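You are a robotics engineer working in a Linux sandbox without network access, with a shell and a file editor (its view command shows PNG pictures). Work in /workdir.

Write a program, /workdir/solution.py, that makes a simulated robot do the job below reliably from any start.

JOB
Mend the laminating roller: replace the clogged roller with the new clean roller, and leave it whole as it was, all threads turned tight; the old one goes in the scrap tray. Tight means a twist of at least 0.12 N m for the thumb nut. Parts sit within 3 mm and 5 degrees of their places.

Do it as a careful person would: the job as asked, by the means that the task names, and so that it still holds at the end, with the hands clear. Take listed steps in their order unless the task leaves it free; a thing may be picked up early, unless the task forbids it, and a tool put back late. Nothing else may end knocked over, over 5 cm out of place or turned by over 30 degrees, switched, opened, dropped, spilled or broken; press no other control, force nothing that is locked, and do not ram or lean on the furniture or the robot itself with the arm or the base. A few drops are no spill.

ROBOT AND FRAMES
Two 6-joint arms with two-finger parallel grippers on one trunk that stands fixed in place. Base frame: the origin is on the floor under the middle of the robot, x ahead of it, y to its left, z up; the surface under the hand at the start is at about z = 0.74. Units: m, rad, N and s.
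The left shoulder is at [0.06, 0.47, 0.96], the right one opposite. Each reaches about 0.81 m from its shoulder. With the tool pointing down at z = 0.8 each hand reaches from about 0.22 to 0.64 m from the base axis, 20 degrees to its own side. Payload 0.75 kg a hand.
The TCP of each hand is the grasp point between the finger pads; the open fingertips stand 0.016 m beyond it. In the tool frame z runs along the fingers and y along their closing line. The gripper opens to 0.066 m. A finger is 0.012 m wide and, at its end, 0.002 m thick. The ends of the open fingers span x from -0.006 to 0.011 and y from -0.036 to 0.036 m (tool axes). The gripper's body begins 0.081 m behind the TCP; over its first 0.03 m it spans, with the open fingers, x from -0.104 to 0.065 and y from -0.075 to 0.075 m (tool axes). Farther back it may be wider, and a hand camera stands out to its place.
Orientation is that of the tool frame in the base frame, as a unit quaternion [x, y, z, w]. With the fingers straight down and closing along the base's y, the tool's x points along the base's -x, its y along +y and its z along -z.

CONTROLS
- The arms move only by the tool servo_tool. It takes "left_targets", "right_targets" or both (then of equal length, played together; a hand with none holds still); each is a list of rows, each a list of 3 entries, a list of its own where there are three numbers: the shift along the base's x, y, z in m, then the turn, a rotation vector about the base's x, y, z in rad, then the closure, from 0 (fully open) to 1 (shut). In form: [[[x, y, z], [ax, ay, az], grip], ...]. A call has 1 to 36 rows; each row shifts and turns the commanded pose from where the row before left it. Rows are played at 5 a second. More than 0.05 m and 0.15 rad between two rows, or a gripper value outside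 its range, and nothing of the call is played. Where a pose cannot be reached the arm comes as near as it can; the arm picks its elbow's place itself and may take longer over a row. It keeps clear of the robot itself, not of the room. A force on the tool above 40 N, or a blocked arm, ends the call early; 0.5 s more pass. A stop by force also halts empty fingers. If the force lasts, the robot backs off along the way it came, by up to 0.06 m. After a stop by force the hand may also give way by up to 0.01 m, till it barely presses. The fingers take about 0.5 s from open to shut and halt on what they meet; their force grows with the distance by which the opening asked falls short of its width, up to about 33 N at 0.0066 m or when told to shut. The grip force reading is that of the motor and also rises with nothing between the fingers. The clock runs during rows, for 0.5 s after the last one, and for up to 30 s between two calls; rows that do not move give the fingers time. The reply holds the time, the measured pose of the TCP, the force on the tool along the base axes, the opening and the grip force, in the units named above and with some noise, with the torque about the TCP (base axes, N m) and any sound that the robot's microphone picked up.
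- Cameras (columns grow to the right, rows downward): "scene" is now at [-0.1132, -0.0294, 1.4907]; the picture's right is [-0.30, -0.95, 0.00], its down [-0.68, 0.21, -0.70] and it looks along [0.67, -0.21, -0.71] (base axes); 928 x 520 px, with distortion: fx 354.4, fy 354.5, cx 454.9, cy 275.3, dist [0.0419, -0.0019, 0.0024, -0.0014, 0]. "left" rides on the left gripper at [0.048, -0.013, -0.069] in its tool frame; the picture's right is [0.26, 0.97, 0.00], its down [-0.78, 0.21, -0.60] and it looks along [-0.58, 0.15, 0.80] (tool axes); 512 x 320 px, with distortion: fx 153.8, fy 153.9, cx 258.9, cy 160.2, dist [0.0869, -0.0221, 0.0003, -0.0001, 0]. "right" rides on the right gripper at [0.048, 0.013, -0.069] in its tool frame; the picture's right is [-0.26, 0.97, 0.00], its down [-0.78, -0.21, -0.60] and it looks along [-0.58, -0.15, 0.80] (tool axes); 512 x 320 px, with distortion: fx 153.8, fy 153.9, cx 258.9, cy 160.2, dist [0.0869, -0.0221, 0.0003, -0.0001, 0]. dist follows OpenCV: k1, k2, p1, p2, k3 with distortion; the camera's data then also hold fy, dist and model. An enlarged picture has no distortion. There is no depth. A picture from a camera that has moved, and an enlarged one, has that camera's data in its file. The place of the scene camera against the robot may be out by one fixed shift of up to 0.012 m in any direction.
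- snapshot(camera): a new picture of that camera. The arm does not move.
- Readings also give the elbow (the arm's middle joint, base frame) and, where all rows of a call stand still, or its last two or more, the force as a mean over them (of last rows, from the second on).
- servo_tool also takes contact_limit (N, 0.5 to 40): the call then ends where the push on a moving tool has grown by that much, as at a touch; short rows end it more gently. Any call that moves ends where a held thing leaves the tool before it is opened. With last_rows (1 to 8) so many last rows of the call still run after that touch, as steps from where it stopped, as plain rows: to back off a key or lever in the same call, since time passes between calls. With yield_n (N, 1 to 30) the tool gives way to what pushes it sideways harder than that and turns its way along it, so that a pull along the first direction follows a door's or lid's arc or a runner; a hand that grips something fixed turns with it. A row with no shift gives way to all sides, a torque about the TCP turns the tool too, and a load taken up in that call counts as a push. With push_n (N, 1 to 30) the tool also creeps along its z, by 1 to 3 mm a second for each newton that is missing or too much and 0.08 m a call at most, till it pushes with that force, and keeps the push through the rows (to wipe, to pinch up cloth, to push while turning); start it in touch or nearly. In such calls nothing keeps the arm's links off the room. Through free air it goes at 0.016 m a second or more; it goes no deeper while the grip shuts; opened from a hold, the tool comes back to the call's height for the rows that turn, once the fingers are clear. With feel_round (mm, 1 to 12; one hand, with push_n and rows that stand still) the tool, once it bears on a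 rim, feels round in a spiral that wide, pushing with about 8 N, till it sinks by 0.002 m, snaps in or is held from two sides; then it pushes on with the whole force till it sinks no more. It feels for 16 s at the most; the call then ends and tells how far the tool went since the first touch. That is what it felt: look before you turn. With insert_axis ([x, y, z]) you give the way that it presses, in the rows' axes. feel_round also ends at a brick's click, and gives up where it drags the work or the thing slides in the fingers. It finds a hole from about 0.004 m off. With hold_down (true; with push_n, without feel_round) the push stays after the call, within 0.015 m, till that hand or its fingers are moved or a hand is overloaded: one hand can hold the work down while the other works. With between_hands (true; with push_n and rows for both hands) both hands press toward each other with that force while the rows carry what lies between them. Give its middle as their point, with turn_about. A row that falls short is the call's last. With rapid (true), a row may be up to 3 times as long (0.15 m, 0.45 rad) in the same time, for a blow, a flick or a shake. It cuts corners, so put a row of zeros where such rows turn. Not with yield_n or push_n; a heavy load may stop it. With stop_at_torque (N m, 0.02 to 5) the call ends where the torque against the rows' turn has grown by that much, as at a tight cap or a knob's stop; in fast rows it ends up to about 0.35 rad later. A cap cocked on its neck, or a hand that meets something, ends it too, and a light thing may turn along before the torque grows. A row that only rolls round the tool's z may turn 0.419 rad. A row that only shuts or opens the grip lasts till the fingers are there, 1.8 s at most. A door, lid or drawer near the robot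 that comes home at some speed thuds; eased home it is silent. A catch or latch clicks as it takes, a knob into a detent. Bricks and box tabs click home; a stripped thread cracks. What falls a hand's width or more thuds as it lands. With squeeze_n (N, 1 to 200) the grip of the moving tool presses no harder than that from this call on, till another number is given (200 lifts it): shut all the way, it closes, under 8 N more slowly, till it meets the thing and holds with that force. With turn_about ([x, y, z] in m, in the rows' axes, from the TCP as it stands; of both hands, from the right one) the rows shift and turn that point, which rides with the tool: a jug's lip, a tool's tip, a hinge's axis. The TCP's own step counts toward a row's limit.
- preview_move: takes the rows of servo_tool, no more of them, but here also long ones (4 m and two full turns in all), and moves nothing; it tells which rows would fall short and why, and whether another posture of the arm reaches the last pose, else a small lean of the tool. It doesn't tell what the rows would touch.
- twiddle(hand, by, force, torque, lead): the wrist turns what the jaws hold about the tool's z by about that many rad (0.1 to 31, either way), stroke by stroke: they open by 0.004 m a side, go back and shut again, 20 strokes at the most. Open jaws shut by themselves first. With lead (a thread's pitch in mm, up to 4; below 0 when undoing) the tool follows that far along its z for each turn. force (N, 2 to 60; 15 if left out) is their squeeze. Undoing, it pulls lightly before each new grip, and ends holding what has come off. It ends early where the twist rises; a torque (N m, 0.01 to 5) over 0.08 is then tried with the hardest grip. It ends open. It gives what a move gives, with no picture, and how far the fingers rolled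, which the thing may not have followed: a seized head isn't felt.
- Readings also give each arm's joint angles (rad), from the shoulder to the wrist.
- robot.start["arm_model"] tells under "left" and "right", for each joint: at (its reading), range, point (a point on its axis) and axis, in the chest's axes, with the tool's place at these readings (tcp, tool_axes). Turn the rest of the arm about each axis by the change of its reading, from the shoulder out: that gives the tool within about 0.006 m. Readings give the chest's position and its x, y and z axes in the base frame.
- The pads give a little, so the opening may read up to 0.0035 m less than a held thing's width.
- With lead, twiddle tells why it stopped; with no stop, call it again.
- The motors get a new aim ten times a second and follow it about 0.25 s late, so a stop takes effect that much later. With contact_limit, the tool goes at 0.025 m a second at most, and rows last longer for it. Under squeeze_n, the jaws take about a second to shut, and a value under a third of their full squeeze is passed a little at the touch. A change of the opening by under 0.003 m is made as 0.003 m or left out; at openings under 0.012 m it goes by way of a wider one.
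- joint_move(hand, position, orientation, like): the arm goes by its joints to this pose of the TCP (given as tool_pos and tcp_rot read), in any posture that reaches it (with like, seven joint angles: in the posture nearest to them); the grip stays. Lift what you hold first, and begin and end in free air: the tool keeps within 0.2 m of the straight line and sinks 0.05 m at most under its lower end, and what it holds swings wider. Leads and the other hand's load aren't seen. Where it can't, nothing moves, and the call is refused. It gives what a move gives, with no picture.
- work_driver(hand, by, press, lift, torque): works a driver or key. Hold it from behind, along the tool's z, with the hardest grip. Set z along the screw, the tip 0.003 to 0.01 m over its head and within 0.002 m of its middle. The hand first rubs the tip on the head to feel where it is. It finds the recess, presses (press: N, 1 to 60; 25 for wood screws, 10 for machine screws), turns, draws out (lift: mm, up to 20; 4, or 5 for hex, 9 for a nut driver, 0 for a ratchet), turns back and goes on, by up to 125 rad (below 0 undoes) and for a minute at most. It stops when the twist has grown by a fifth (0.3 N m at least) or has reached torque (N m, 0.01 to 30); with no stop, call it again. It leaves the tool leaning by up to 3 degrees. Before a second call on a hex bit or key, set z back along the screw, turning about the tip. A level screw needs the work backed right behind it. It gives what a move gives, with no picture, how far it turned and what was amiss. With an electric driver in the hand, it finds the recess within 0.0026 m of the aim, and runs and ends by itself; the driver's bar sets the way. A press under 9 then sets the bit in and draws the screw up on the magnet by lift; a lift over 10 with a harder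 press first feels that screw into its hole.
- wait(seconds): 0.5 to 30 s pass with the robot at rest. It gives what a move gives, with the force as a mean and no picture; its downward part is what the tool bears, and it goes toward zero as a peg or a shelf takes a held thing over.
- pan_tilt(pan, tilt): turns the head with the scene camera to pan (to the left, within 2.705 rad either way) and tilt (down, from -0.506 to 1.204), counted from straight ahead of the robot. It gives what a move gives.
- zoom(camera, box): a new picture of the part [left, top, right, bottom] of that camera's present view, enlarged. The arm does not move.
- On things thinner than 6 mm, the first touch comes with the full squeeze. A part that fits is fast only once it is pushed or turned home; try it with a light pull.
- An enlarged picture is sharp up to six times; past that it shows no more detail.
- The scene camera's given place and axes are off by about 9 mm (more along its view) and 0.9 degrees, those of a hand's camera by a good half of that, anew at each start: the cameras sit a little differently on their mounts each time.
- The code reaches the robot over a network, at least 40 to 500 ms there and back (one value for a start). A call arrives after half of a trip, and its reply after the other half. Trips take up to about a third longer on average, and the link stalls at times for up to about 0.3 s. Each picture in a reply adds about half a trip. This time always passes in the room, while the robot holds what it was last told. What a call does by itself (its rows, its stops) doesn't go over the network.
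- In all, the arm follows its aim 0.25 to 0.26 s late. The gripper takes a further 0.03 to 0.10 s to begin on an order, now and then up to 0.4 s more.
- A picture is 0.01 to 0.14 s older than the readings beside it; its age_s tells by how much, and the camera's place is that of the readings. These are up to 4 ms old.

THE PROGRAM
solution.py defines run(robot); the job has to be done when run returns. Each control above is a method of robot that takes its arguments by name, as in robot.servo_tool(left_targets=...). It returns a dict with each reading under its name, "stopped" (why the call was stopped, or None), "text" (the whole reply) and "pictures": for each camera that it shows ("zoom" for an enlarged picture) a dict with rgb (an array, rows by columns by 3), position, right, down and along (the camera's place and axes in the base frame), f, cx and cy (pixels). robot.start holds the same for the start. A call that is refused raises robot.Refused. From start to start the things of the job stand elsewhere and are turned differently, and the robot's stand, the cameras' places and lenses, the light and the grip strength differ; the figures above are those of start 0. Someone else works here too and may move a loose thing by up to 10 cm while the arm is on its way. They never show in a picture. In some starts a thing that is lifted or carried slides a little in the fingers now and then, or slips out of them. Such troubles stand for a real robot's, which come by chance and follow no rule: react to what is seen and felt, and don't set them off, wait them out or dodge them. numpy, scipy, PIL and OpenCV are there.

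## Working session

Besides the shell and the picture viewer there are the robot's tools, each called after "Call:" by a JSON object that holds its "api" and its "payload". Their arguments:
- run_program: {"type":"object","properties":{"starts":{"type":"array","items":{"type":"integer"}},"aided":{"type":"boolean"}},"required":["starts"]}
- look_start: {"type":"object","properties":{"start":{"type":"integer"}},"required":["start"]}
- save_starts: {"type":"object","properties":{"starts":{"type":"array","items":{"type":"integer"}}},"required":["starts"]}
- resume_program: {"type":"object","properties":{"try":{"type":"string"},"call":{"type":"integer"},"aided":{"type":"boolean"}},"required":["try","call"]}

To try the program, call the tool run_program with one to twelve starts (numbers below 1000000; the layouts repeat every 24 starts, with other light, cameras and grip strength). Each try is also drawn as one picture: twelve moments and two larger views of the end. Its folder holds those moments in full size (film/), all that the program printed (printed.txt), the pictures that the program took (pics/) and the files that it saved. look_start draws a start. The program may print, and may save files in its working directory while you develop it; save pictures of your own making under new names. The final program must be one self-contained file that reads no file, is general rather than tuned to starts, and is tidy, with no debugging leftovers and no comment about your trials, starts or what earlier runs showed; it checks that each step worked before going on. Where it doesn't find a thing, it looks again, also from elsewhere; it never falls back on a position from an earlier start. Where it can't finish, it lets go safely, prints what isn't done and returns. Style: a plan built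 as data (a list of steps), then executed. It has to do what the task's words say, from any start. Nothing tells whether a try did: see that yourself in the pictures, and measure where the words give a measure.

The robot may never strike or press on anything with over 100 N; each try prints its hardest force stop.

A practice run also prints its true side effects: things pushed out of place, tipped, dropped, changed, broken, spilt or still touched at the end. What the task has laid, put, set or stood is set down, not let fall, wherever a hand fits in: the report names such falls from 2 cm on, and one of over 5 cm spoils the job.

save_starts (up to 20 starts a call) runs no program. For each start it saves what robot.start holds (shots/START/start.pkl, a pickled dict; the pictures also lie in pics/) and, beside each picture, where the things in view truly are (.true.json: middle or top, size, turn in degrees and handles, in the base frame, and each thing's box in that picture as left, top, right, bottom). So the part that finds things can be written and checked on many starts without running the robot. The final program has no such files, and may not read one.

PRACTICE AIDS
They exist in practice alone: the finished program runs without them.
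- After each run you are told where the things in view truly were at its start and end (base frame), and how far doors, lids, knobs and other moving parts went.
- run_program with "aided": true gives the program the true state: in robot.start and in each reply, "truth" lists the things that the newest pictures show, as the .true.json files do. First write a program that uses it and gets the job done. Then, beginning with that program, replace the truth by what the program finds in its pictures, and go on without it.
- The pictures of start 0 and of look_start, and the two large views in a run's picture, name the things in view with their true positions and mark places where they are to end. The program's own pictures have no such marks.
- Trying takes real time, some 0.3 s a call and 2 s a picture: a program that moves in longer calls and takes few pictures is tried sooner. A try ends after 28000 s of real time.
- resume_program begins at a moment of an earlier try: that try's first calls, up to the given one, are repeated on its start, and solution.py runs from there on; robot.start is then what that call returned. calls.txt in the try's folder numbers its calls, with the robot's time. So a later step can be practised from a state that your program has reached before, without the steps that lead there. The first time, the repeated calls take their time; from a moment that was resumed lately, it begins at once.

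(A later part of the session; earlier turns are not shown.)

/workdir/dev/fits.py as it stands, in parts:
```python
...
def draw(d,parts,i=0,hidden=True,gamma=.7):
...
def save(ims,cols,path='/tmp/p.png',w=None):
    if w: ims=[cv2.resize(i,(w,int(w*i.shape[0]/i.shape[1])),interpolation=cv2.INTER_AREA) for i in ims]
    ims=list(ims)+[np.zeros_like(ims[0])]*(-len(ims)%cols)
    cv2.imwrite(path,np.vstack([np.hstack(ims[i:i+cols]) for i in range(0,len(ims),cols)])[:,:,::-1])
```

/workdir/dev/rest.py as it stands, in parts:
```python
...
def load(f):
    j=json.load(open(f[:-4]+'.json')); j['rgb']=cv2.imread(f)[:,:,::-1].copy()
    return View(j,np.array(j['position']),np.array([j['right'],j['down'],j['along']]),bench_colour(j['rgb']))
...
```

```bash
cd /workdir; python - <<'EOF'
from dev.fits import *
ims=[]
for n in (24,25,26,27,28,29):
    d=pickle.load(open(f'runs/038_start105/fit{n:03d}.pkl','rb')); ims.append(draw(d,[d['r']],hidden=False)[0])
save(ims,3,w=512)
EOF
```

```text
(no output)
```

View /tmp/p.png

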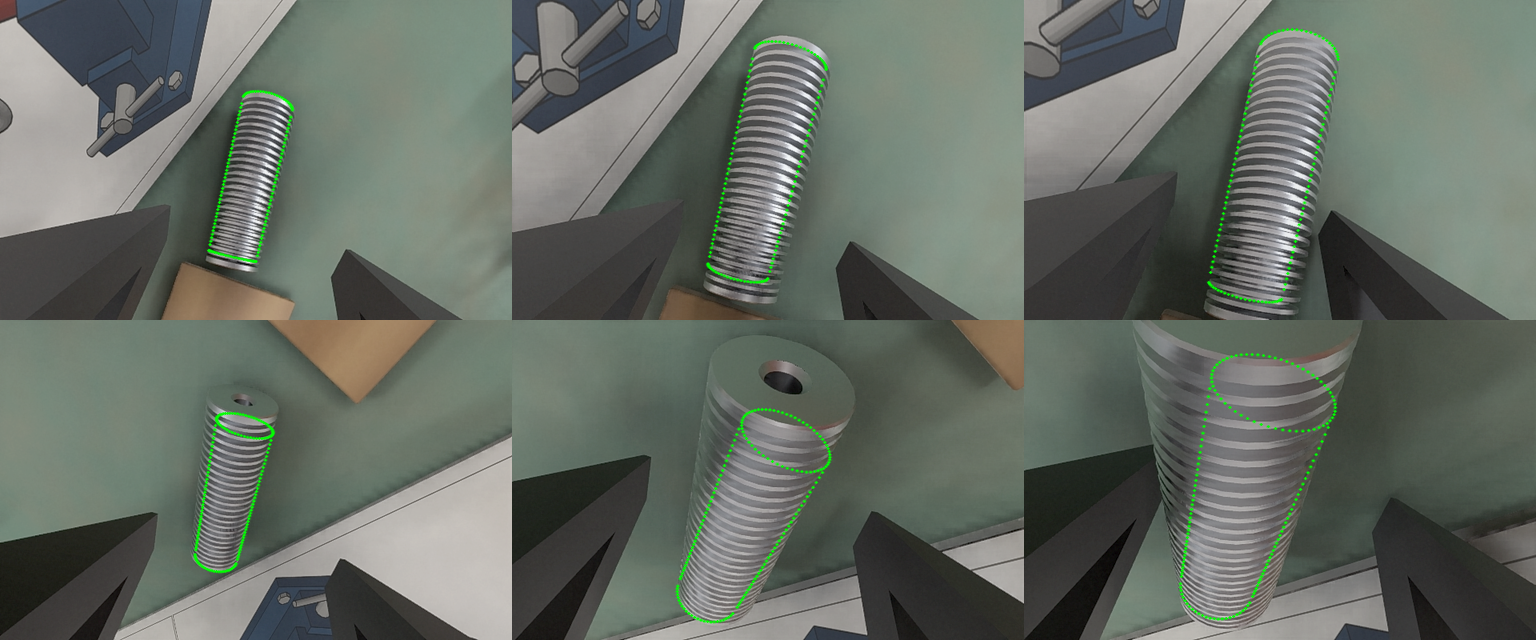

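```bash
cd /workdir; sed -n '366,380p' runs/038_start89/calls.txt | cut -c1-250; sed -n '196,232p' runs/038_start99/log.txt | cut -c1-190 | grep -v "^> " ; grep -h BIAS runs/038_*/log.txt
```

```text
366 739.9 s servo_tool
367 746.3 s servo_tool
368 752.2 s servo_tool
369 752.5 s zoom
370 757.8 s servo_tool
371 758.7 s servo_tool
372 759.7 s servo_tool
373 760.6 s servo_tool
374 761.6 s servo_tool
375 762.5 s servo_tool
  look 6 axle [424.5  70.4] tray [330.9  91.3] stand [517.6 188.9] {'clean?': [496.0, 112.0, 778.0], 'thumb?': [410.0, 230.0, 747.0], 'clogg?': [331.0, 91.0, 782.0]}
#### step 5 slide the clean roller on the axle call 157
  look 7 axle [424.5  70.4] tray [330.9  91.3] stand [517.6 188.9] {'clean?': [496.0, 112.0, 778.0], 'thumb?': [410.0, 230.0, 747.0], 'clogg?': [331.0, 91.0, 782.0]}
159 295 l grip/jaws [317.1  89.3 864.5] F [0.1, 0.4, -0.3] Mz -0.06 w 0.0477  
160 298 l travel/move [316.3  90.6 928.1] F [-0.7, 0.8, -0.8] Mz 0.0 w 0.0477  
161 305 l travel/move [497.3 130.1 924.8] F [0.6, -0.6, -0.5] Mz -0.03 w 0.0477  
162 307 l travel/move [497.4 124.7 858.5] F [1.9, -1.5, -0.7] Mz 0.01 w 0.0477  
  fit 24 ('steel',) off [ 0.7 -3.2 -1.2] top [ 8.8 -4.3 41. ] axis [-23.7   0.1 -52.2] foot [ 39.8  -4.4 109.3] agree 0.99
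  < sight [493.2 115.8 817.5] lean [0.9 1.3 0. ]
164 310 l grip/move [493.5 121.8 819.6] F [3.8, -2.0, -0.6] Mz -0.08 w 0.0477  
  fit 25 ('steel',) off [-0.7  0.1  0.5] top [-5.2 -0.2  4.9] axis [-26.3   0.  -50.9] foot [29.1 -0.3 71.6] agree 0.95
  < sight [493.2 114.9 817.6] lean [-0.4  0.4  0. ]
166 313 l grip/move [490.5 116.2 794.8] F [0.7, 0.6, 0.1] Mz -0.02 w 0.0477  
  fit 26 ('steel',) off [-0.9 -0.8  1.7] top [-11.8   1.7 -18.4] axis [-23.4   0.  -52.3] foot [18.9  1.7 50. ] agree 0.87
  < sight [492.2 113.  816.4] lean [0.8 0.8 0. ]
168 315 l grip/settle [492.6 112.7 792.7] F [-0.3, 0.2, -1.2] Mz 0.07 w 0.0477  
169 316 l grip/settle [492.6 111.4 790.3] F [0.2, -0.2, -1.4] Mz 0.06 w 0.0477  
170 318 l grip/jaws [492.7 111.5 790.3] F [1.0, -0.2, 0.6] Mz 0.1 w 0.0237  
  < grip left clean roller tilt 0.45 axis [ 0.   0.  57.3] ok score 1.66 q [-31.9  45.   77.5 -31.4  46.5  78. ] offset [0.4 1.6 1.4]
171 320 l pick/move [491.8 113.2 835.9] F [-0.6, 0.3, -1.7] Mz 0.1 w 0.0231  
  fit 27 ('steel',) off None top None axis None foot None agree 0.00
  fit 28 ('steel',) off [-2.6  0.8 24.4] top [-13.7   0.8  -0.6] axis [-41.    2.4 -40. ] foot [40.  -2.3 51.7] agree 0.65
174 325 l travel/move [491.1 112.7 931.7] F [0.6, -1.3, 0.0] Mz 0.0 w 0.0231  
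175 330 l travel/move [371.  220.9 928.4] F [1.3, -0.9, -0.6] Mz 0.04 w 0.0231  
176 332 l travel/move [366.9 219.9 870.6] F [0.4, 0.3, -0.7] Mz 0.05 w 0.0231  
  look 8 axle [424.5  70.4] tray [330.   90.5] stand [518.8 188.1] {'thumb?': [410.0, 230.0, 747.0], 'clogg': [337.0, 89.0, 778.0]}
  fit 29 ('steel',) off [ 0.5 -0.8  0.7] top [-13.2   0.    0.1] axis [-41.4   0.7 -39.6] foot [41.  -0.9 51.9] agree 0.70
179 336 l travel/move [366.2 220.2 869.3] F [-1.0, 0.4, -1.4] Mz 0.01 w 0.0231  
180 338 l place/move [345.1 210.4 827.5] F [4.2, -0.9, 8.5] Mz 0.01 w 0.0231  
181 340 l lower/move [341.7 212.4 822.4] F [5.3, -0.7, 17.8] Mz -0.07 w 0.0231  
182 342 l lower/move [340.8 212.6 822.4] F [4.4, -1.9, 7.4] Mz 0.02 w 0.0231  
  < lower above 15.4
  BIAS roller-nut [ 0.3  0.1 -0. ] nut [1.4 0.  2.6] dz 15.952665112999721
  BIAS roller-nut [ 1.   0.3 -0. ] nut [ 1.2 -0.   3.4] dz 15.675285436529618
  BIAS roller-nut [ 2.8  0.3 -0. ] nut [ 1.3 -0.   3.1] dz 17.728208167280116
  BIAS roller-nut [ 1.2  0.2 -0. ] nut [ 1.1 -0.4  5.4] dz 17.6438738871698
  BIAS roller-nut [ 1.3 -0.1  0. ] nut [0.7 0.1 3.8] dz 15.718078935906613
  BIAS roller-nut [ 2. -0. -0.] nut [ 0.2 -0.1  3. ] dz 14.307873209978942
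  BIAS roller-nut [ 1.6  0.7 -0. ] nut [0.3 0.  3.1] dz 16.910308282925158
  BIAS roller-nut [ 1.9  0.7 -0. ] nut [1.1 0.  5.1] dz 15.7716367036803
  BIAS roller-nut [ 2.6  0.7 -0. ] nut [ 1.6 -0.3  2.7] dz 13.733287955666803
  BIAS roller-nut [ 2.9  0.9 -0. ] nut [ 2.  -0.3  2.2] dz 18.119292519962684
  BIAS roller-nut [ 1.6  0.4 -0. ] nut [1.3 0.3 5.4] dz 15.01263483920807
  BIAS roller-nut [2.3 1.2 0. ] nut [ 1.3 -0.3  2.9] dz 13.415138059577355
  BIAS roller-nut [ 2.9 -0.4  0. ] nut [1.6 0.2 5.2] dz 17.09241688001205
  BIAS roller-nut [ 2.4 -0.3  0. ] nut [1.1 0.2 4.9] dz 13.971779879884304
  BIAS roller-nut [ 1.1 -0.6  0. ] nut [-0.4  0.2  5.5] dz 22.1832089960941
  BIAS roller-nut [ 1.1 -0.2  0. ] nut [ 0.5 -0.   5.2] dz 15.974213161768683
```

```bash
cd /workdir; ls; wc -l src/*; cat build.sh; cat src/p1_geometry.py src/p2_view.py
```

```text
build.sh
dev
log.txt
look01.pkl
look02.pkl
look03.pkl
mont.py
pics
runs
shots
solution.py
src
src_036
start0
  127 src/debug.py
  152 src/p1_geometry.py
  139 src/p2_view.py
  236 src/p3_eye.py
  202 src/p4_arm.py
  211 src/p5_room.py
  204 src/p6_planner.py
  697 src/p7_job.py
 1968 total
#!/bin/bash
# build.sh [clean] | build.sh RESUME STOP
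cd /workdir; cat src/p[1-7]_*.py > solution.py
if [ "$1" != clean ]; then cat src/debug.py >> solution.py; echo "RESUME, STOP = ${1:-None}, ${2:-None}" >> solution.py; fi
python -c "import solution"
"""Replace the clogged roller of a laminating roller that is held in a vice.

The scene camera maps the bench, the hand cameras measure each part before and
after it is gripped, and a small planner picks grips that keep the hand clear
of everything else.  The job itself is the list PLAN at the end of the file.
"""
from collections import namedtuple
from itertools import islice, product

import cv2
import numpy as np
from numpy.linalg import norm
from scipy.ndimage import map_coordinates
from scipy.spatial.transform import Rotation

# ------------------------------------------------------------------ the parts

TABLE = 0.74            # height of the bench top
RADIUS = 0.0123         # of rollers and nut
ROLLER_LENGTH = 0.075
NUT_HEIGHT = 0.014
NUT_HEAD = 0.008        # the knurled part; a narrower boss is under it
SEAT = 0.770            # height of the washer that a roller rests on
AXLE_TIP = 0.857
NUT_TOP = SEAT + ROLLER_LENGTH + 0.001 + NUT_HEIGHT
TRAY = np.array([0.130, 0.100, 0.032])
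TRAY_FLOOR = TABLE + 0.004

X, Y, Z = np.eye(3)
Part = namedtuple("Part", "top axis")   # middle of the upper face, and the way it faces
Kind = namedtuple("Kind", "colour length")
NUT, OLD, NEW = "thumb nut", "clogged roller", "clean roller"
KINDS = {NUT: Kind("brass", NUT_HEIGHT), OLD: Kind("resin", ROLLER_LENGTH), NEW: Kind("steel", ROLLER_LENGTH)}


class Trouble(Exception):
    """A step did not work; it may be tried again."""


# ------------------------------------------------------------------- geometry

def unit(v):
    return np.asarray(v, float) / norm(v)


def turn(vector):
    return Rotation.from_rotvec(np.array(vector, float)).as_matrix()


def turn_vector(matrix):
    return Rotation.from_matrix(matrix).as_rotvec()


def turn_y(angle):
    c, s = np.cos(angle), np.sin(angle)
    return np.array([[c, 0, s], [0, 1, 0], [-s, 0, c]])


def turn_z(angle):
    c, s = np.cos(angle), np.sin(angle)
    return np.array([[c, -s, 0], [s, c, 0], [0, 0, 1]])


def turn_between(a, b):
    """The smallest rotation that takes direction a to direction b."""
    w = np.cross(a, b)
    return turn(w / max(norm(w), 1e-12) * np.arctan2(norm(w), a @ b))


def across(a):
    """Two unit vectors square to a and to each other."""
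    u = unit(np.cross(a, X if abs(a[0]) < 0.8 else Y))
    return u, np.cross(a, u)


def level(v):
    return np.asarray(v) * [1, 1, 0]


def at_height(p, z):
    return np.array([p[0], p[1], z])


def heading(angle):
    return np.array([np.cos(angle), np.sin(angle), 0])


def grid(*axes):
    return np.stack(np.meshgrid(*axes, indexing="ij"), -1).reshape(-1, len(axes))


def span(reach, step):
    return np.arange(-round(reach / step), round(reach / step) + 1) * step


def moved(part, shift, rot=np.eye(3)):
    return Part(shift + rot @ part.top, rot @ part.axis)


def below_top(part, depth):
    return part.top - depth * part.axis


def tool(yaw, tilt=0.0):
    """Tool axes with the fingers down, swung forward by tilt toward the heading yaw."""
    return turn_z(yaw) @ turn_y(-tilt) @ np.diag([-1.0, 1.0, -1.0])


# ----------------------------------------------------------------- kinematics

SHOULDER = {"left": np.array([0.06, 0.47, 0.96]), "right": np.array([0.06, -0.47, 0.96])}
UPPER_ARM, ARM_BEND, FOREARM, HAND_LENGTH = 0.30594, 0.1974, 0.3, 0.1997
WRIST_REACH = 0.598


def forward(hand, q):
    upper = turn_z(q[0]) @ turn_y(q[1] + ARM_BEND)
    fore = turn_z(q[0]) @ turn_y(q[1] + q[2])
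    rot = fore @ turn_z(q[3]) @ turn_y(q[4]) @ turn_z(q[5])
    return SHOULDER[hand] + UPPER_ARM * upper[:, 2] + FOREARM * fore[:, 2] + HAND_LENGTH * rot[:, 2], rot


def wrist(hand, pos, rot):
    """The wrist's place as seen from the shoulder."""
    return pos - HAND_LENGTH * rot[:, 2] - SHOULDER[hand]


def inverse(hand, pos, rot):
    w = wrist(hand, pos, rot)
    cos = np.clip((w @ w - UPPER_ARM ** 2 - FOREARM ** 2) / (2 * UPPER_ARM * FOREARM), -1, 0.9995)
    bend = np.arccos(cos)
    waist = np.arctan2(w[1], w[0])
    lift = np.arctan2(norm(w[:2]), w[2]) - np.arctan2(FOREARM * np.sin(bend), UPPER_ARM + FOREARM * cos)
    m = (turn_z(waist) @ turn_y(lift + bend)).T @ rot
    return np.array([waist, lift - ARM_BEND, bend + ARM_BEND, np.arctan2(m[1, 2], m[0, 2]),
                     np.arccos(np.clip(m[2, 2], -1, 1)), np.arctan2(m[2, 1], -m[2, 0])])


def jacobian(hand, q):
    pos, rot = forward(hand, q)
    moved = [forward(hand, q + step) for step in 1e-6 * np.eye(6)]
    return np.array([np.r_[p - pos, turn_vector(r @ rot.T)] for p, r in moved]).T / 1e-6


def within_reach(hand, pos, rot):
    """The same tool axes, leaned away from the shoulder as far as the arm's length demands."""
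    out = pos - SHOULDER[hand]
    cos = (out @ out + HAND_LENGTH ** 2 - WRIST_REACH ** 2) / (2 * norm(out) * HAND_LENGTH)
    excess = np.arccos(rot[:, 2] @ unit(out)) - np.arccos(np.clip(cos, -1, 1))
    return turn(unit(np.cross(rot[:, 2], out)) * excess) @ rot if excess > 0 else rot


# ------------------------------------------------------------------- pictures

# Mean and spread of log(R/G), log(G/B) and log brightness, each less the bench's.
COLOURS = {
    "bench": ((0.00, 0.00, -0.10), (0.055, 0.030, 0.25)),
    "brass": ((0.43, 0.74, -0.15), (0.090, 0.220, 0.40)),
    "resin": ((0.40, 0.20, -0.05), (0.085, 0.120, 0.33)),
    "steel": ((0.13, -0.14, 0.00), (0.045, 0.040, 0.28)),
    "paper": ((0.15, -0.15, 0.60), (0.030, 0.030, 0.10)),
    "tray": ((0.20, -0.17, -0.58), (0.045, 0.050, 0.16)),
    "red": ((0.88, 0.03, -0.10), (0.170, 0.100, 0.35)),
    "blue": ((-0.10, -0.42, -0.40), (0.070, 0.090, 0.35)),
}


def log_colour(rgb, blur):
    r, g, b = cv2.split(np.log(cv2.GaussianBlur(rgb.astype(np.float32), (0, 0), blur) + 8))
    return cv2.merge([r - g, g - b, (r + g + b) / 3])


def bench_colour(rgb):
    """The colour of the green bench in this camera, which sets its white balance."""
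    pixels = log_colour(rgb, 1.5).reshape(-1, 3)
    green = pixels[(pixels[:, 1] - pixels[:, 0] > 0.16) & (pixels[:, 0] < 0.02) & (pixels[:, 1] > 0.04)]
    if len(green) < 0.03 * len(pixels):
        raise Trouble("the bench is not in view")
    return np.median(green, 0)


def cylinder(part, length, radius=RADIUS):
    """Corners of a cylinder that hangs from the part's top."""
    u, v = across(part.axis)
    angles = np.linspace(0, 2 * np.pi, 20, endpoint=False)[:, None]
    ring = part.top + radius * (np.cos(angles) * u + np.sin(angles) * v)
    return np.vstack([ring, ring - length * part.axis])


def block(middle, yaw, size):
    """Corners of a box that stands on the bench."""
    corners = grid([-0.5, 0.5], [-0.5, 0.5], [0, 1]) * size
    return at_height(middle, TABLE) + corners @ turn_z(yaw).T


class View:
    """An undistorted picture with the place and axes of its camera."""

    def __init__(self, picture, place, axes, bench=None):
        self.rgb, self.f = picture["rgb"], picture["f"]
        self.centre = np.array([picture["cx"], picture["cy"]])
        self.place, self.axes, self.bench = place, axes, bench
        self.hidden = np.zeros(self.rgb.shape[:2], np.uint8)
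        self.classes = None
        self.soften(1.0)

    def soften(self, blur, vivid=0):
        """Prepare the image for finding edges; vivid stresses colour over shading."""
        image = cv2.GaussianBlur(np.sqrt(self.rgb.astype(np.float32) / 255 + 0.01), (0, 0), blur)
        self.image = (image + vivid * (image - image.mean(2, keepdims=True))) * blur

    def project(self, points):
        d = (np.asarray(points) - self.place) @ self.axes.T
        return self.centre + self.f * d[..., :2] / np.maximum(d[..., 2:], 0.005)

    def ray(self, pixel):
        return unit(np.r_[(pixel - self.centre) / self.f, 1] @ self.axes)

    def on_level(self, pixel, z):
        ray = self.ray(pixel)
        return self.place + ray * (z - self.place[2]) / ray[2]

    def scale(self, point):
        """Pixels to the metre at this point."""
        return self.f / ((point - self.place) @ self.axes[2])

    def shows(self, pixels):
        size = np.array(self.rgb.shape[1::-1])
        inside = np.all((pixels > 3) & (pixels < size - 4), -1)
        return inside & (self.sample(self.hidden, pixels) == 0)

    def hide(self, points, margin=0):
        hull = cv2.convexHull(np.clip(self.project(points), -2e4, 2e4).astype(np.int32))
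        cv2.fillConvexPoly(self.hidden, hull, 1)
        cv2.polylines(self.hidden, [hull], True, 1, max(1, int(2 * margin)))

    @staticmethod
    def sample(image, pixels):
        flat = pixels.reshape(len(pixels), -1, 2).astype(np.float32)
        values = cv2.remap(image, flat, None, cv2.INTER_LINEAR, borderMode=cv2.BORDER_REPLICATE)
        return values.reshape(pixels.shape[:-1] + image.shape[2:])

    def evidence(self, *colours, unsure=()):
        """Per pixel: 1 where it has one of these colours, -1 where another, 0 where hidden or unsure."""
        if self.classes is None:
            colour = log_colour(self.rgb, 1.5) - self.bench
            weights = {name: np.exp(-0.5 * (((colour - np.float32(mean)) / np.float32(spread)) ** 2).sum(2))
                       for name, (mean, spread) in COLOURS.items()}
            weights["other"] = np.full(self.hidden.shape, 1e-3, np.float32)
            total = sum(weights.values())
            self.classes = {name: weight / total for name, weight in weights.items()}
        share = sum(self.classes[name] for name in 2 * colours + unsure)
        return ((share - 1) * (self.hidden == 0)).astype(np.float32)

    def match(self, evidence, solid, reach):
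        """Slide a convex solid's outline over the evidence; give its best score and shift in pixels."""
        pixels = self.project(solid)
        rim = int(np.clip(0.005 * self.scale(solid.mean(0)), 4, 40))
        corner = np.floor(pixels.min(0)) - rim
        size = np.ceil(pixels.max(0) - corner).astype(int) + rim + 1
        if size.max() > 1500:
            return -1.0, np.zeros(2)
        hull = cv2.convexHull(np.round((pixels - corner) * 16).astype(np.int32))
        inside = cv2.fillConvexPoly(np.zeros(size[::-1], np.float32), hull, 1, shift=4)
        around = cv2.polylines(inside.copy(), [hull], True, 1, 2 * rim, shift=4) - inside
        window = cv2.warpAffine(evidence, np.c_[np.eye(2), reach - corner], tuple(map(int, size + 2 * reach)))
        scores = cv2.matchTemplate(window, 0.65 * inside / inside.sum() - 0.35 * around / around.sum(), cv2.TM_CCORR)
        _, best, _, where = cv2.minMaxLoc(scores)
        return best, np.array(where) - reach

    def edges(self, pixels, normals, reach, keep=3):
        """The strongest edges across an outline: their offsets along the normals, and their strengths."""
        steps, along = np.arange(-reach - 2, reach + 3.0), np.arange(-3, 4.0)
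        tangents = np.c_[-normals[:, 1], normals[:, 0]]
        patch = (pixels[:, None, None] + steps[None, :, None, None] * normals[:, None, None]
                 + along[None, None, :, None] * tangents[:, None, None])
        profile = self.sample(self.image, patch).mean(2)
        slope = norm(profile[:, 2:] - profile[:, :-2], axis=2)
        before, here, after = slope[:, :-2], slope[:, 1:-1], slope[:, 2:]
        peaks = np.where((here >= before) & (here > after), here, 0)
        offsets = steps[2:-2] + np.clip(0.5 * (before - after) / np.minimum(before - 2 * here + after, -1e-9), -1, 1)
        order = np.argsort(-peaks, 1)[:, :keep]
        return np.take_along_axis(offsets, order, 1), np.take_along_axis(peaks, order, 1)

    def normals(self, points, tangents):
        pixels = self.project(points)
        d = self.project(points + 1e-4 * tangents) - pixels
        d /= norm(d, axis=1, keepdims=True) + 1e-12
        return pixels, np.c_[d[:, 1], -d[:, 0]]
```

```bash
cd /workdir; cat src/p3_eye.py
```

```text
# --------------------------------------------------------------- hand cameras

HAND_PICTURE, HAND_FOCAL, HAND_CENTRE = np.array([512, 320]), 153.8, np.array([258.9, 160.2])
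# Corners of a finger's outline in the tool frame, with y counted from its pad.
FINGER = np.array([[13.15, 12.06, -9], [8.8, 0.21, 14.89], [-1.27, -0.13, 13.96], [-9.51, 2.16, -9]]) / 1000

REACHES = (0.0035, 0.002, 0.001, 0.0005)    # how far from an outline its edges are sought, round by round

# A part's looks: its colours, the length that has them, and the lines of its outline.
# A line is its kind, its radius, its depths under the top face and its number of points.
Looks = namedtuple("Looks", "colours length lines")
NUT_LINES = [("top", 0.012, 0, 0, 60), ("hole", 0.0037, 0, 0, 24)]
ROLLER_LINES = [("top", RADIUS, 0, 0, 60), ("side", RADIUS, 0.002, 0.073, 40), ("bottom", RADIUS, 0.075, 0, 60)]
LOOKS = {NUT: Looks(("brass",), NUT_HEAD, NUT_LINES),
         OLD: Looks(("resin",), ROLLER_LENGTH, ROLLER_LINES),
         NEW: Looks(("steel",), ROLLER_LENGTH, ROLLER_LINES)}
NUT_ON_ROLLER = Looks(("brass", "resin"), 0.09,
                      NUT_LINES + [("side", RADIUS, 0.017, 0.088, 30), ("bottom", RADIUS, 0.09, 0, 50)])
WHOLE_NUT = Looks(("brass",), NUT_HEAD, NUT_LINES + [
    ("side", RADIUS, 0.001, 0.007, 8), ("bottom", 0.012, NUT_HEAD, 0, 60), ("side", 0.006, 0.009, 0.013, 6),
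    ("bottom", 0.006, NUT_HEIGHT, 0, 40), ("bore", 0.0037, NUT_HEIGHT, 0, 30)])
NUT_RESTS = (0, np.pi / 4, np.pi / 2, np.pi)    # the slant of its axis: upright, on head and boss, on its rim, upturned


def outline(lines, part, eye):
    """Points and tangents of a turned part's outline, and which of them show from the eye."""
    rise = (eye - part.top) @ part.axis
    toward = eye - part.top - rise * part.axis
    distance, u = norm(toward), unit(toward)
    v = np.cross(part.axis, u)
    points, tangents, visible = [], [], []
    for kind, radius, depth, end, count in lines:
        limb = np.arccos(min(radius / distance, 0.99))
        t = (np.arange(count)[:, None] + 0.5) / count
        if kind == "side":
            for sign in (1, -1):
                rim = radius * (np.cos(limb) * u + sign * np.sin(limb) * v)
                points.append(part.top + rim - (depth + (end - depth) * t) * part.axis)
                tangents.append(np.tile(-sign * part.axis, (count, 1)))
                visible.append(np.full(count, distance > radius))
            continue
        angle = 2 * np.pi * t - np.pi
        points.append(below_top(part, depth) + radius * (np.cos(angle) * u + np.sin(angle) * v))
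        tangents.append(np.cos(angle) * v - np.sin(angle) * u)
        near, above = np.abs(angle[:, 0]) < 0.97 * limb, (rise + depth) / distance
        visible.append({"top": near | (above > 0.1), "bottom": near | (above < -0.1),
                        "hole": np.full(count, above > 0.3), "bore": np.full(count, above < -0.3)}[kind])
    points, tangents, visible = np.vstack(points), np.vstack(tangents), np.concatenate(visible)
    if lines is WHOLE_NUT.lines and rise > -NUT_HEAD:       # the head may hide the boss
        under = np.maximum((part.top - points) @ part.axis - NUT_HEAD, 0)[:, None]
        crossings = points + (eye - points) * under / (under + NUT_HEAD + rise)
        visible &= (under[:, 0] < 1e-6) | (norm(crossings - below_top(part, NUT_HEAD), axis=1) > RADIUS)
    return points, tangents, visible


def robust_fit(misses, weights, x, spread, scale):
    """Minimise misses(x), damping those beyond scale, with x drawn toward zero by its spread."""
    for _ in range(4):
        r = misses(x)
        slope = np.stack([(misses(x + step) - r) / 1e-6 for step in 1e-6 * np.eye(len(x))], 1)
        w = weights / (1 + (r / scale) ** 2)
        prior = 4 / np.asarray(spread) ** 2
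        x = x - np.linalg.solve(slope.T @ (slope * w[:, None]) + np.diag(prior), slope.T @ (r * w) + prior * x)
    return x


def fit_outline(views, lines, guess, reaches, lean):
    """Draw a part's outline onto the edges in the views; give the part and the share of edges that agree."""
    u, v = across(guess.axis)
    middle = 0.5 * max(line[2] for line in lines)

    def part(x):
        axis = unit(guess.axis + x[3] * u + x[4] * v)
        return Part(below_top(guess, middle) + x[:3] + middle * axis, axis)

    def misses(x):
        points = outline(lines, part(x), views[0].place)[0]
        return np.concatenate([((edge - view.project(points)) * normal).sum(1)
                               for view, (edge, normal) in zip(views, found)])

    x = np.zeros(5)
    for reach in reaches:
        points, tangents, visible = outline(lines, part(x), views[0].place)
        found, weights, shown = [], [], []
        for view in views:
            width = max(2, round(reach * view.scale(below_top(guess, middle))))
            view.soften(max(1.0, width / 4), vivid=3)
            pixels, normals = view.normals(points, tangents)
            offsets, strengths = view.edges(pixels, normals, width)
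            pick = np.arange(len(pixels)), np.argmax(np.minimum(strengths, 0.12) / (1 + 2 * (offsets / width) ** 2), 1)
            found.append((pixels + offsets[pick][:, None] * normals, normals))
            shown.append(visible & view.shows(pixels))
            weights.append(shown[-1] * np.clip(strengths[pick] / 0.05, 0, 1) * (strengths[pick] > 0.012))
        weights = np.concatenate(weights)
        x = robust_fit(misses, weights, x, [0.02] * 3 + [lean] * 2, max(width / 4, 0.8))
    agree = (np.abs(misses(x)) < max(1.5, 0.6 * width)) & (weights > 0.4)
    return part(x), agree.sum() / max(np.concatenate(shown).sum(), 20)


def silhouette(looks, part):
    solid = cylinder(part, looks.length)
    return np.vstack([solid, cylinder(part, NUT_HEIGHT, 0.004)]) if looks is WHOLE_NUT else solid


def best_fit(view, looks, guess, doubt, lean, swings):
    """Seek a part by its colour, then by its outline; give the merit of the best fit, and the fit or None."""
    colours, length, lines = looks
    evidence, middle = view.evidence(*colours, unsure=("tray", "other")), below_top(guess, length / 2)
    starts = []
    for nearer, swing in product(span(doubt / 2, max(doubt / 6, 0.002)), swings):
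        centre, axis = middle + nearer * unit(view.place - middle), turn(swing) @ guess.axis
        solid = silhouette(looks, Part(centre + axis * length / 2, axis))
        score, shift = view.match(evidence, solid, int(doubt * view.scale(centre)))
        centre = view.place + view.ray(view.project(centre) + shift) * norm(centre - view.place)
        starts.append((score, Part(centre + axis * length / 2, axis)))
    starts.sort(key=lambda start: -start[0])
    merit, part = 0.72, None
    for count, start in enumerate([guess] + [start for _, start in starts[:30:3]]):
        if count > 3 and merit > 1:
            break
        for reaches in (REACHES, REACHES[2:]):
            fit, agree = fit_outline([view], lines, start, reaches, lean)
            colour = view.match(evidence, silhouette(looks, fit), 1)[0]
            if colour > 0 and agree + 0.4 * colour > merit and norm(fit.top - guess.top) < 2 * doubt + 0.02:
                merit, part = agree + 0.4 * colour, fit
    return merit, part


def finger_outline(side, width):
    corners = (FINGER + [0, width / 2, 0]) * [1, side, 1]
    points, tangents = [], []
    for a, b, count in zip(corners, corners[1:], (20, 12, 20)):
        points.append(a + (b - a) * (np.arange(count)[:, None] + 0.5) / count)
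        tangents.append(np.tile(-side * unit(b - a), (count, 1)))
    return np.vstack(points), np.vstack(tangents)


class Eye:
    """The camera on one hand.  It measures parts in that hand's tool frame."""

    def __init__(self, link, hand):
        self.link, self.hand = link, hand
        s = 1 if hand == "right" else -1
        self.place = np.array([0.0479, s * 0.0127, -0.0696])
        self.axes = Rotation.from_matrix([[-s * 0.2559, 0.9667, 0], [-0.7758, -s * 0.2053, -0.5967],
                                          [-0.5768, -s * 0.1527, 0.8025]]).as_matrix()
        self.bench = None
        self.trust = 0.0        # the share of the fingers' outlines that the mount accounts for

    def width(self):
        return self.link.state[self.hand + "_gripper_width"]

    def view(self, points, margin=0.0, most=6):
        """An enlarged picture that takes in these points with a margin around them."""
        d = (np.atleast_2d(points) - self.place) @ self.axes.T
        depth = np.maximum(d[:, 2:], 0.02)
        flat = np.vstack([(d[:, :2] + step * margin) / depth for step in grid([-1, 1], [-1, 1])])
        r2 = np.minimum((flat ** 2).sum(1, keepdims=True), 3.5)
        pixels = np.clip(HAND_CENTRE + HAND_FOCAL * flat * (1 + 0.0869 * r2 - 0.0221 * r2 ** 2), 0, HAND_PICTURE)
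        return View(self.link.zoom(self.hand, pixels, HAND_PICTURE, most), self.place, self.axes, self.bench)

    def without_fingers(self, view):
        stretched = FINGER[[1, 1, 2, 2]] + 2.4 * (FINGER - FINGER[[1, 1, 2, 2]])
        for side in (-1, 1):
            solid = np.vstack([stretched, stretched + [0, 0.06, 0]]) + [0, self.width() / 2, 0]
            view.hide(solid * [1, side, 1], view.f / 120)
        return view

    def calibrate(self):
        """Find how the camera sits on its mount, from the outlines of the open fingers."""
        if self.bench is None:
            self.bench = bench_colour(self.link("snapshot", camera=self.hand)["pictures"][self.hand]["rgb"])
        width = self.width()
        views = [self.view([0.003, side * width / 2, 0.004], most=4) for side in (-1, 1)]
        outlines = [finger_outline(side, width) for side in (-1, 1)]
        shifts, places = grid(span(70, 2.0), span(70, 2.0)), grid(*[span(0.014, 0.0005)] * 3)
        scores = -20 * (places ** 2).sum(1)
        for view, (points, tangents) in zip(views, outlines):
            pixels, normals = view.normals(points, tangents)
            tried = pixels[None] + shifts[:, None]
            step = view.sample(view.image, tried + 3 * normals) - view.sample(view.image, tried - 3 * normals)
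            table = np.clip(step.mean(2), -0.08, 0.08).mean(1).reshape(71, 71)
            cells = (view.project(points[26] - places) - view.project(points[26]) + 70) / 2
            scores += map_coordinates(table, cells.T, order=1)

        def mount(x):
            for view in views:
                view.place, view.axes = self.place + x[:3], self.axes @ turn(x[3:])

        def misses(x):
            mount(x)
            return np.concatenate([((edge - view.project(points)) * normal).sum(1)
                                   for view, (points, _), (edge, normal) in zip(views, outlines, found)])

        x = np.r_[places[np.argmax(scores)], 0, 0, 0]
        for reach in (7, 4, 3):
            mount(x)
            found, weights = [], []
            for view, line in zip(views, outlines):
                pixels, normals = view.normals(*line)
                offsets, strengths = view.edges(pixels, normals, reach, keep=1)
                found.append((pixels + offsets * normals, normals))
                weights.append((strengths[:, 0] > 0.012) & view.shows(pixels))
            weights = np.concatenate(weights)
            x = robust_fit(misses, weights, x, [1] * 3 + [0.006] * 3, 0.7)
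        agree = np.mean((np.abs(misses(x)) < 1) & weights)
        if agree > max(self.trust, 0.7):
            self.place, self.axes, self.trust = views[0].place, views[0].axes, agree

    def measure(self, looks, guess, doubt, lean=0.1, swings=((0, 0, 0),), fine=False, behind=None):
        """The part near the guess, or None.  It may be off by doubt, lean by lean and be turned by the swings."""
        view = self.without_fingers(self.view(cylinder(guess, looks.length), doubt + 0.004, most=4))
        if behind is not None:
            view.hide(behind, view.f / 120)
        _, part = best_fit(view, looks, guess, doubt, lean, swings)
        if part and fine:
            ends = [self.without_fingers(self.view(cylinder(Part(below_top(part, depth), part.axis), 0.012), 0.003))
                    for depth in (0, looks.length - 0.012)]
            part, _ = fit_outline(ends + [view], looks.lines, part, REACHES[2:], lean)
        return part

    def nut_at_rest(self, middle, up, doubt):
        """The nut near this place in whichever way it rests on the bench, or None."""
        view = self.without_fingers(self.view(middle, doubt + 0.016, most=4))
        found = []
        for tilt in NUT_RESTS:
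            axis = np.cos(tilt) * up + np.sin(tilt) * across(up)[0]
            yaws = np.arange(24) * np.pi / 12 if 0 < tilt < np.pi else [0]
            merit, fit = best_fit(view, WHOLE_NUT, Part(middle + axis * NUT_HEAD / 2, axis), doubt, 0.1, np.outer(yaws, up))
            if fit and abs(np.arccos(fit.axis @ up) - tilt) < 0.25:
                axis = np.cos(tilt) * up + np.sin(tilt) * unit(fit.axis - (fit.axis @ up) * up)
                # Seen from its boss, the nut has the edges of its other side as well, and more that could be missed.
                bonus = 0.17 * np.clip(unit(fit.top - self.place) @ axis / 0.3, 0, 1)
                found.append((merit + bonus, Part(below_top(fit, NUT_HEAD / 2) + axis * NUT_HEAD / 2, axis)))
        return max(found, key=lambda fit: fit[0], default=(0, None))[1]
```

```bash
cd /workdir; cat src/p4_arm.py
```

```text
# ------------------------------------------------------------------- the arms

PLAY = np.array([0.006, 0.014, 0.003, 0.002, 0.002, 0.004])     # what friction costs each joint, in rad
WRIST_JOINTS = [2, 3, 4, 5]                                     # these have little play
POSE_WEIGHTS = np.r_[[1 / 0.0002] * 3, [1 / 0.01] * 3]
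OPEN, AJAR, SHUT = 0.28, 0.45, 1.0
OPENING = {NUT: AJAR, OLD: OPEN, NEW: OPEN, None: OPEN}         # for taking a part and for letting it go


class Link:
    """The robot's controls, with its newest readings."""

    def __init__(self, robot):
        self.robot, self.state = robot, robot.start

    def __call__(self, control, **arguments):
        try:
            reply = getattr(self.robot, control)(**arguments)
        except self.robot.Refused as refusal:
            raise Trouble(f"{control} was refused: {refusal}") from None
        if "left_tool_pos" in reply:
            self.state = reply
        return reply

    def zoom(self, camera, pixels, size, most):
        """An enlarged picture that takes in these pixels."""
        half = size * np.clip(np.max(np.ptp(pixels, axis=0) / size), 1 / most, 1) / 2
        middle = np.clip((pixels.min(0) + pixels.max(0)) / 2, half, size - half)
        box = np.round(np.r_[middle - half, middle + half]).astype(int).tolist()
        return self("zoom", camera=camera, box=box)["pictures"]["zoom"]


class Arm:
    """One arm.  Its poses are the motors' readings, set upright by the lean that its camera has seen."""

    def __init__(self, link, hand):
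        self.link, self.hand, self.eye = link, hand, Eye(link, hand)
        self.rest = SHOULDER[hand] + [0.27, 0, 0.16]
        self.parked = False
        self.aim = self.read()          # the pose last commanded
        self.closure = 0.0
        self.sag = np.zeros(6)          # the joints' readings less their commands
        self.lean = np.zeros(3)         # from the read to the true tool axes, seen along the arm
        self.offset = np.zeros(3)       # where this hand reads a place, less where the room has it
        self.load = self.hold = None    # the name of what it carries, and how that lies in the tool frame

    def reading(self, name):
        return self.link.state[f"{self.hand}_{name}"]

    def read(self):
        return np.array(self.reading("tool_pos")), Rotation.from_quat(self.reading("tcp_rot")).as_matrix()

    def joints(self):
        return inverse(self.hand, *self.read())

    def bearing(self, pos):
        out = pos - SHOULDER[self.hand]
        return np.arctan2(out[1], out[0])

    def upright(self, pos):
        return turn(turn_z(self.bearing(pos)) @ self.lean)

    def pose(self):
        pos, rot = self.read()
        return pos, self.upright(pos) @ rot

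    def as_read(self, pos, rot):
        return pos, within_reach(self.hand, pos, self.upright(pos).T @ rot)

    def plumb(self, axis):
        """Learn the lean from an axis in the tool frame that is truly vertical."""
        pos, rot = self.read()
        self.lean = turn_z(-self.bearing(pos)) @ turn_vector(turn_between(rot @ axis, Z))

    def park(self):
        """Go to the rest pose by the joints, which also makes the commanded pose known again."""
        pos, rot = self.read()
        rot = tool(0) if rot[2, 2] > -0.9 else rot
        ways = [(self.rest, tool(0))]
        if pos[2] < 1.06 and norm(level(pos - self.rest)) > 0.05:
            ways.insert(0, (at_height(pos, 1.08), within_reach(self.hand, at_height(pos, 1.08), rot)))
        for pos, rot in ways:
            reply = self.link("joint_move", hand=self.hand, position=pos.tolist(),
                              orientation=Rotation.from_matrix(rot).as_quat().tolist())
            if reply["stopped"]:
                self.aim = self.read()
                raise Trouble(reply["stopped"])
            self.aim = pos, rot
        self.sag = self.joints() - inverse(self.hand, *self.aim)
        self.parked = True

    def play(self, poses, **options):
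        """Command these poses one after another."""
        self.parked = False
        for first in range(0, len(poses), 36):
            rows, aim = [], self.aim
            for pos, rot in poses[first:first + 36]:
                rows.append([(pos - aim[0]).tolist(), turn_vector(rot @ aim[1].T).tolist(), self.closure])
                aim = pos, rot
            reply = self.link("servo_tool", **{self.hand + "_targets": rows}, **options)
            self.aim = self.read() if reply["stopped"] else aim
            if self.load and self.reading("gripper_width") < 0.012:
                raise Trouble(f"the {self.load} slipped out of the fingers")
            if reply["stopped"]:
                raise Trouble(reply["stopped"])

    def play_joints(self, path):
        poses, last = [], inverse(self.hand, *self.aim)
        for q in path:
            (p0, r0), (p1, r1) = forward(self.hand, last), forward(self.hand, q)
            count = int(max(norm(p1 - p0) / 0.04, norm(turn_vector(r1 @ r0.T)) / 0.125)) + 1
            poses += [forward(self.hand, last + (q - last) * (i + 1) / count) for i in range(count)]
            last = q
        self.play(poses)

    def follow(self, poses, learn=True):
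        """Follow poses given as read, leading each joint by its play, and end with the joints relaxed."""
        path = np.array([inverse(self.hand, *self.aim)] + [inverse(self.hand, *pose) - self.sag for pose in poses])
        lead = np.clip(np.diff(path, axis=0) / 0.0005, -1, 1) * PLAY
        self.play_joints([*(path[1:] + lead), path[-1] + lead[-1], path[-1] + lead[-1], path[-1]])
        if learn:
            self.sag = self.joints() - path[-1]

    def line(self, start, end, step=0.02):
        """Poses on the straight line between two poses given as read, eased at both ends."""
        (p0, r0), (p1, r1) = start, end
        q0, q1 = inverse(self.hand, p0, r0), inverse(self.hand, p1, r1)
        swing = turn_vector(r1 @ r0.T)
        by_joints = norm(swing) > 0.3 or abs(q1[5] - q0[5]) > 1.5
        count = int(max(norm(p1 - p0) / step, norm(swing) / 0.085, np.abs(q1 - q0).max() / 0.085)) + 2
        poses = []
        for t in np.arange(1, count + 1) / count:
            t -= 0.4 * np.sin(2 * np.pi * t) / (2 * np.pi)
            pos = p0 + (p1 - p0) * t
            rot = forward(self.hand, q0 + (q1 - q0) * t)[1] if by_joints else turn(swing * t) @ r0
            poses.append((pos, within_reach(self.hand, pos, rot)))
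        return poses

    def expected(self):
        return forward(self.hand, inverse(self.hand, *self.aim) + self.sag)

    def move(self, pos, rot, step=0.02, learn=True):
        self.follow(self.line(self.expected(), self.as_read(pos, rot), step), learn)

    def joint_step(self, error, joints):
        slope = jacobian(self.hand, self.joints())
        step = np.zeros(6)
        step[joints] = np.linalg.lstsq(slope[:, joints] * POSE_WEIGHTS[:, None], error * POSE_WEIGHTS, rcond=None)[0]
        return step, norm((slope @ step - error)[3:])

    def settle(self, pos, rot, within=0.001):
        """Creep up on a pose, by the elbow and wrist alone where they can do it."""
        pos, rot = self.as_read(pos, rot)
        wiggle = np.r_[0, 0, 0, 0, 0, 0.05]
        for _ in range(12):
            now, axes = self.read()
            error = np.r_[pos - now, turn_vector(rot @ axes.T)]
            if norm(error[:2]) < within and abs(error[2]) < 0.0015 and norm(error[3:]) < 0.02:
                break
            for more in ([], [0], [1], [0, 1]):
                step, slant = self.joint_step(error, more + WRIST_JOINTS)
                if slant < 0.015:
                    break
            q = inverse(self.hand, *self.aim) + step * (0.8 if norm(error[:3]) > 0.003 else 0.55)
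            kick = q + 0.75 * np.clip(step / 0.001, -1, 1) * PLAY
            self.play_joints([kick + wiggle, kick - wiggle] + [kick] * bool(more) + [q])
        self.sag = self.joints() - inverse(self.hand, *self.aim)

    def nudge(self, shift):
        """A short shift by the elbow and wrist alone."""
        step = self.joint_step(np.r_[shift, 0, 0, 0], WRIST_JOINTS)[0]
        q = inverse(self.hand, *self.aim)
        self.play_joints([q + step / 2, q + step])

    def push(self, shift):
        """Shift the command, whether or not the hand can follow."""
        pos, rot = self.aim
        self.play([(pos + shift * t, rot) for t in (0.33, 0.66, 1, 1, 1)])

    def stir(self, radius):
        """Lead the command twice round a level circle, which frees a part that has wedged."""
        pos, rot = self.aim
        self.play([(pos + radius * heading(a), rot) for a in np.arange(16) * np.pi / 4] + [(pos, rot)] * 2)

    def roll(self, angle, advance=0.0):
        """Turn about the tool's z, or about the carried part's axis, going forward by advance."""
        pos, rot = self.aim
        centre = level(self.hold.top) if self.load else np.zeros(3)
        count = int(abs(angle) / 0.4) + 1
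        self.play([(pos + rot @ (centre - turn_z(angle * t) @ centre + advance * t * Z), rot @ turn_z(angle * t))
                   for t in np.arange(1, count + 1) / count])

    def jaws(self, closure):
        if closure < SHUT:
            self.load = None
        self.closure = closure
        self.play([self.aim] * 4)

    def gripping(self):
        return self.closure == SHUT and 0.018 < self.reading("gripper_width") < 0.029
```

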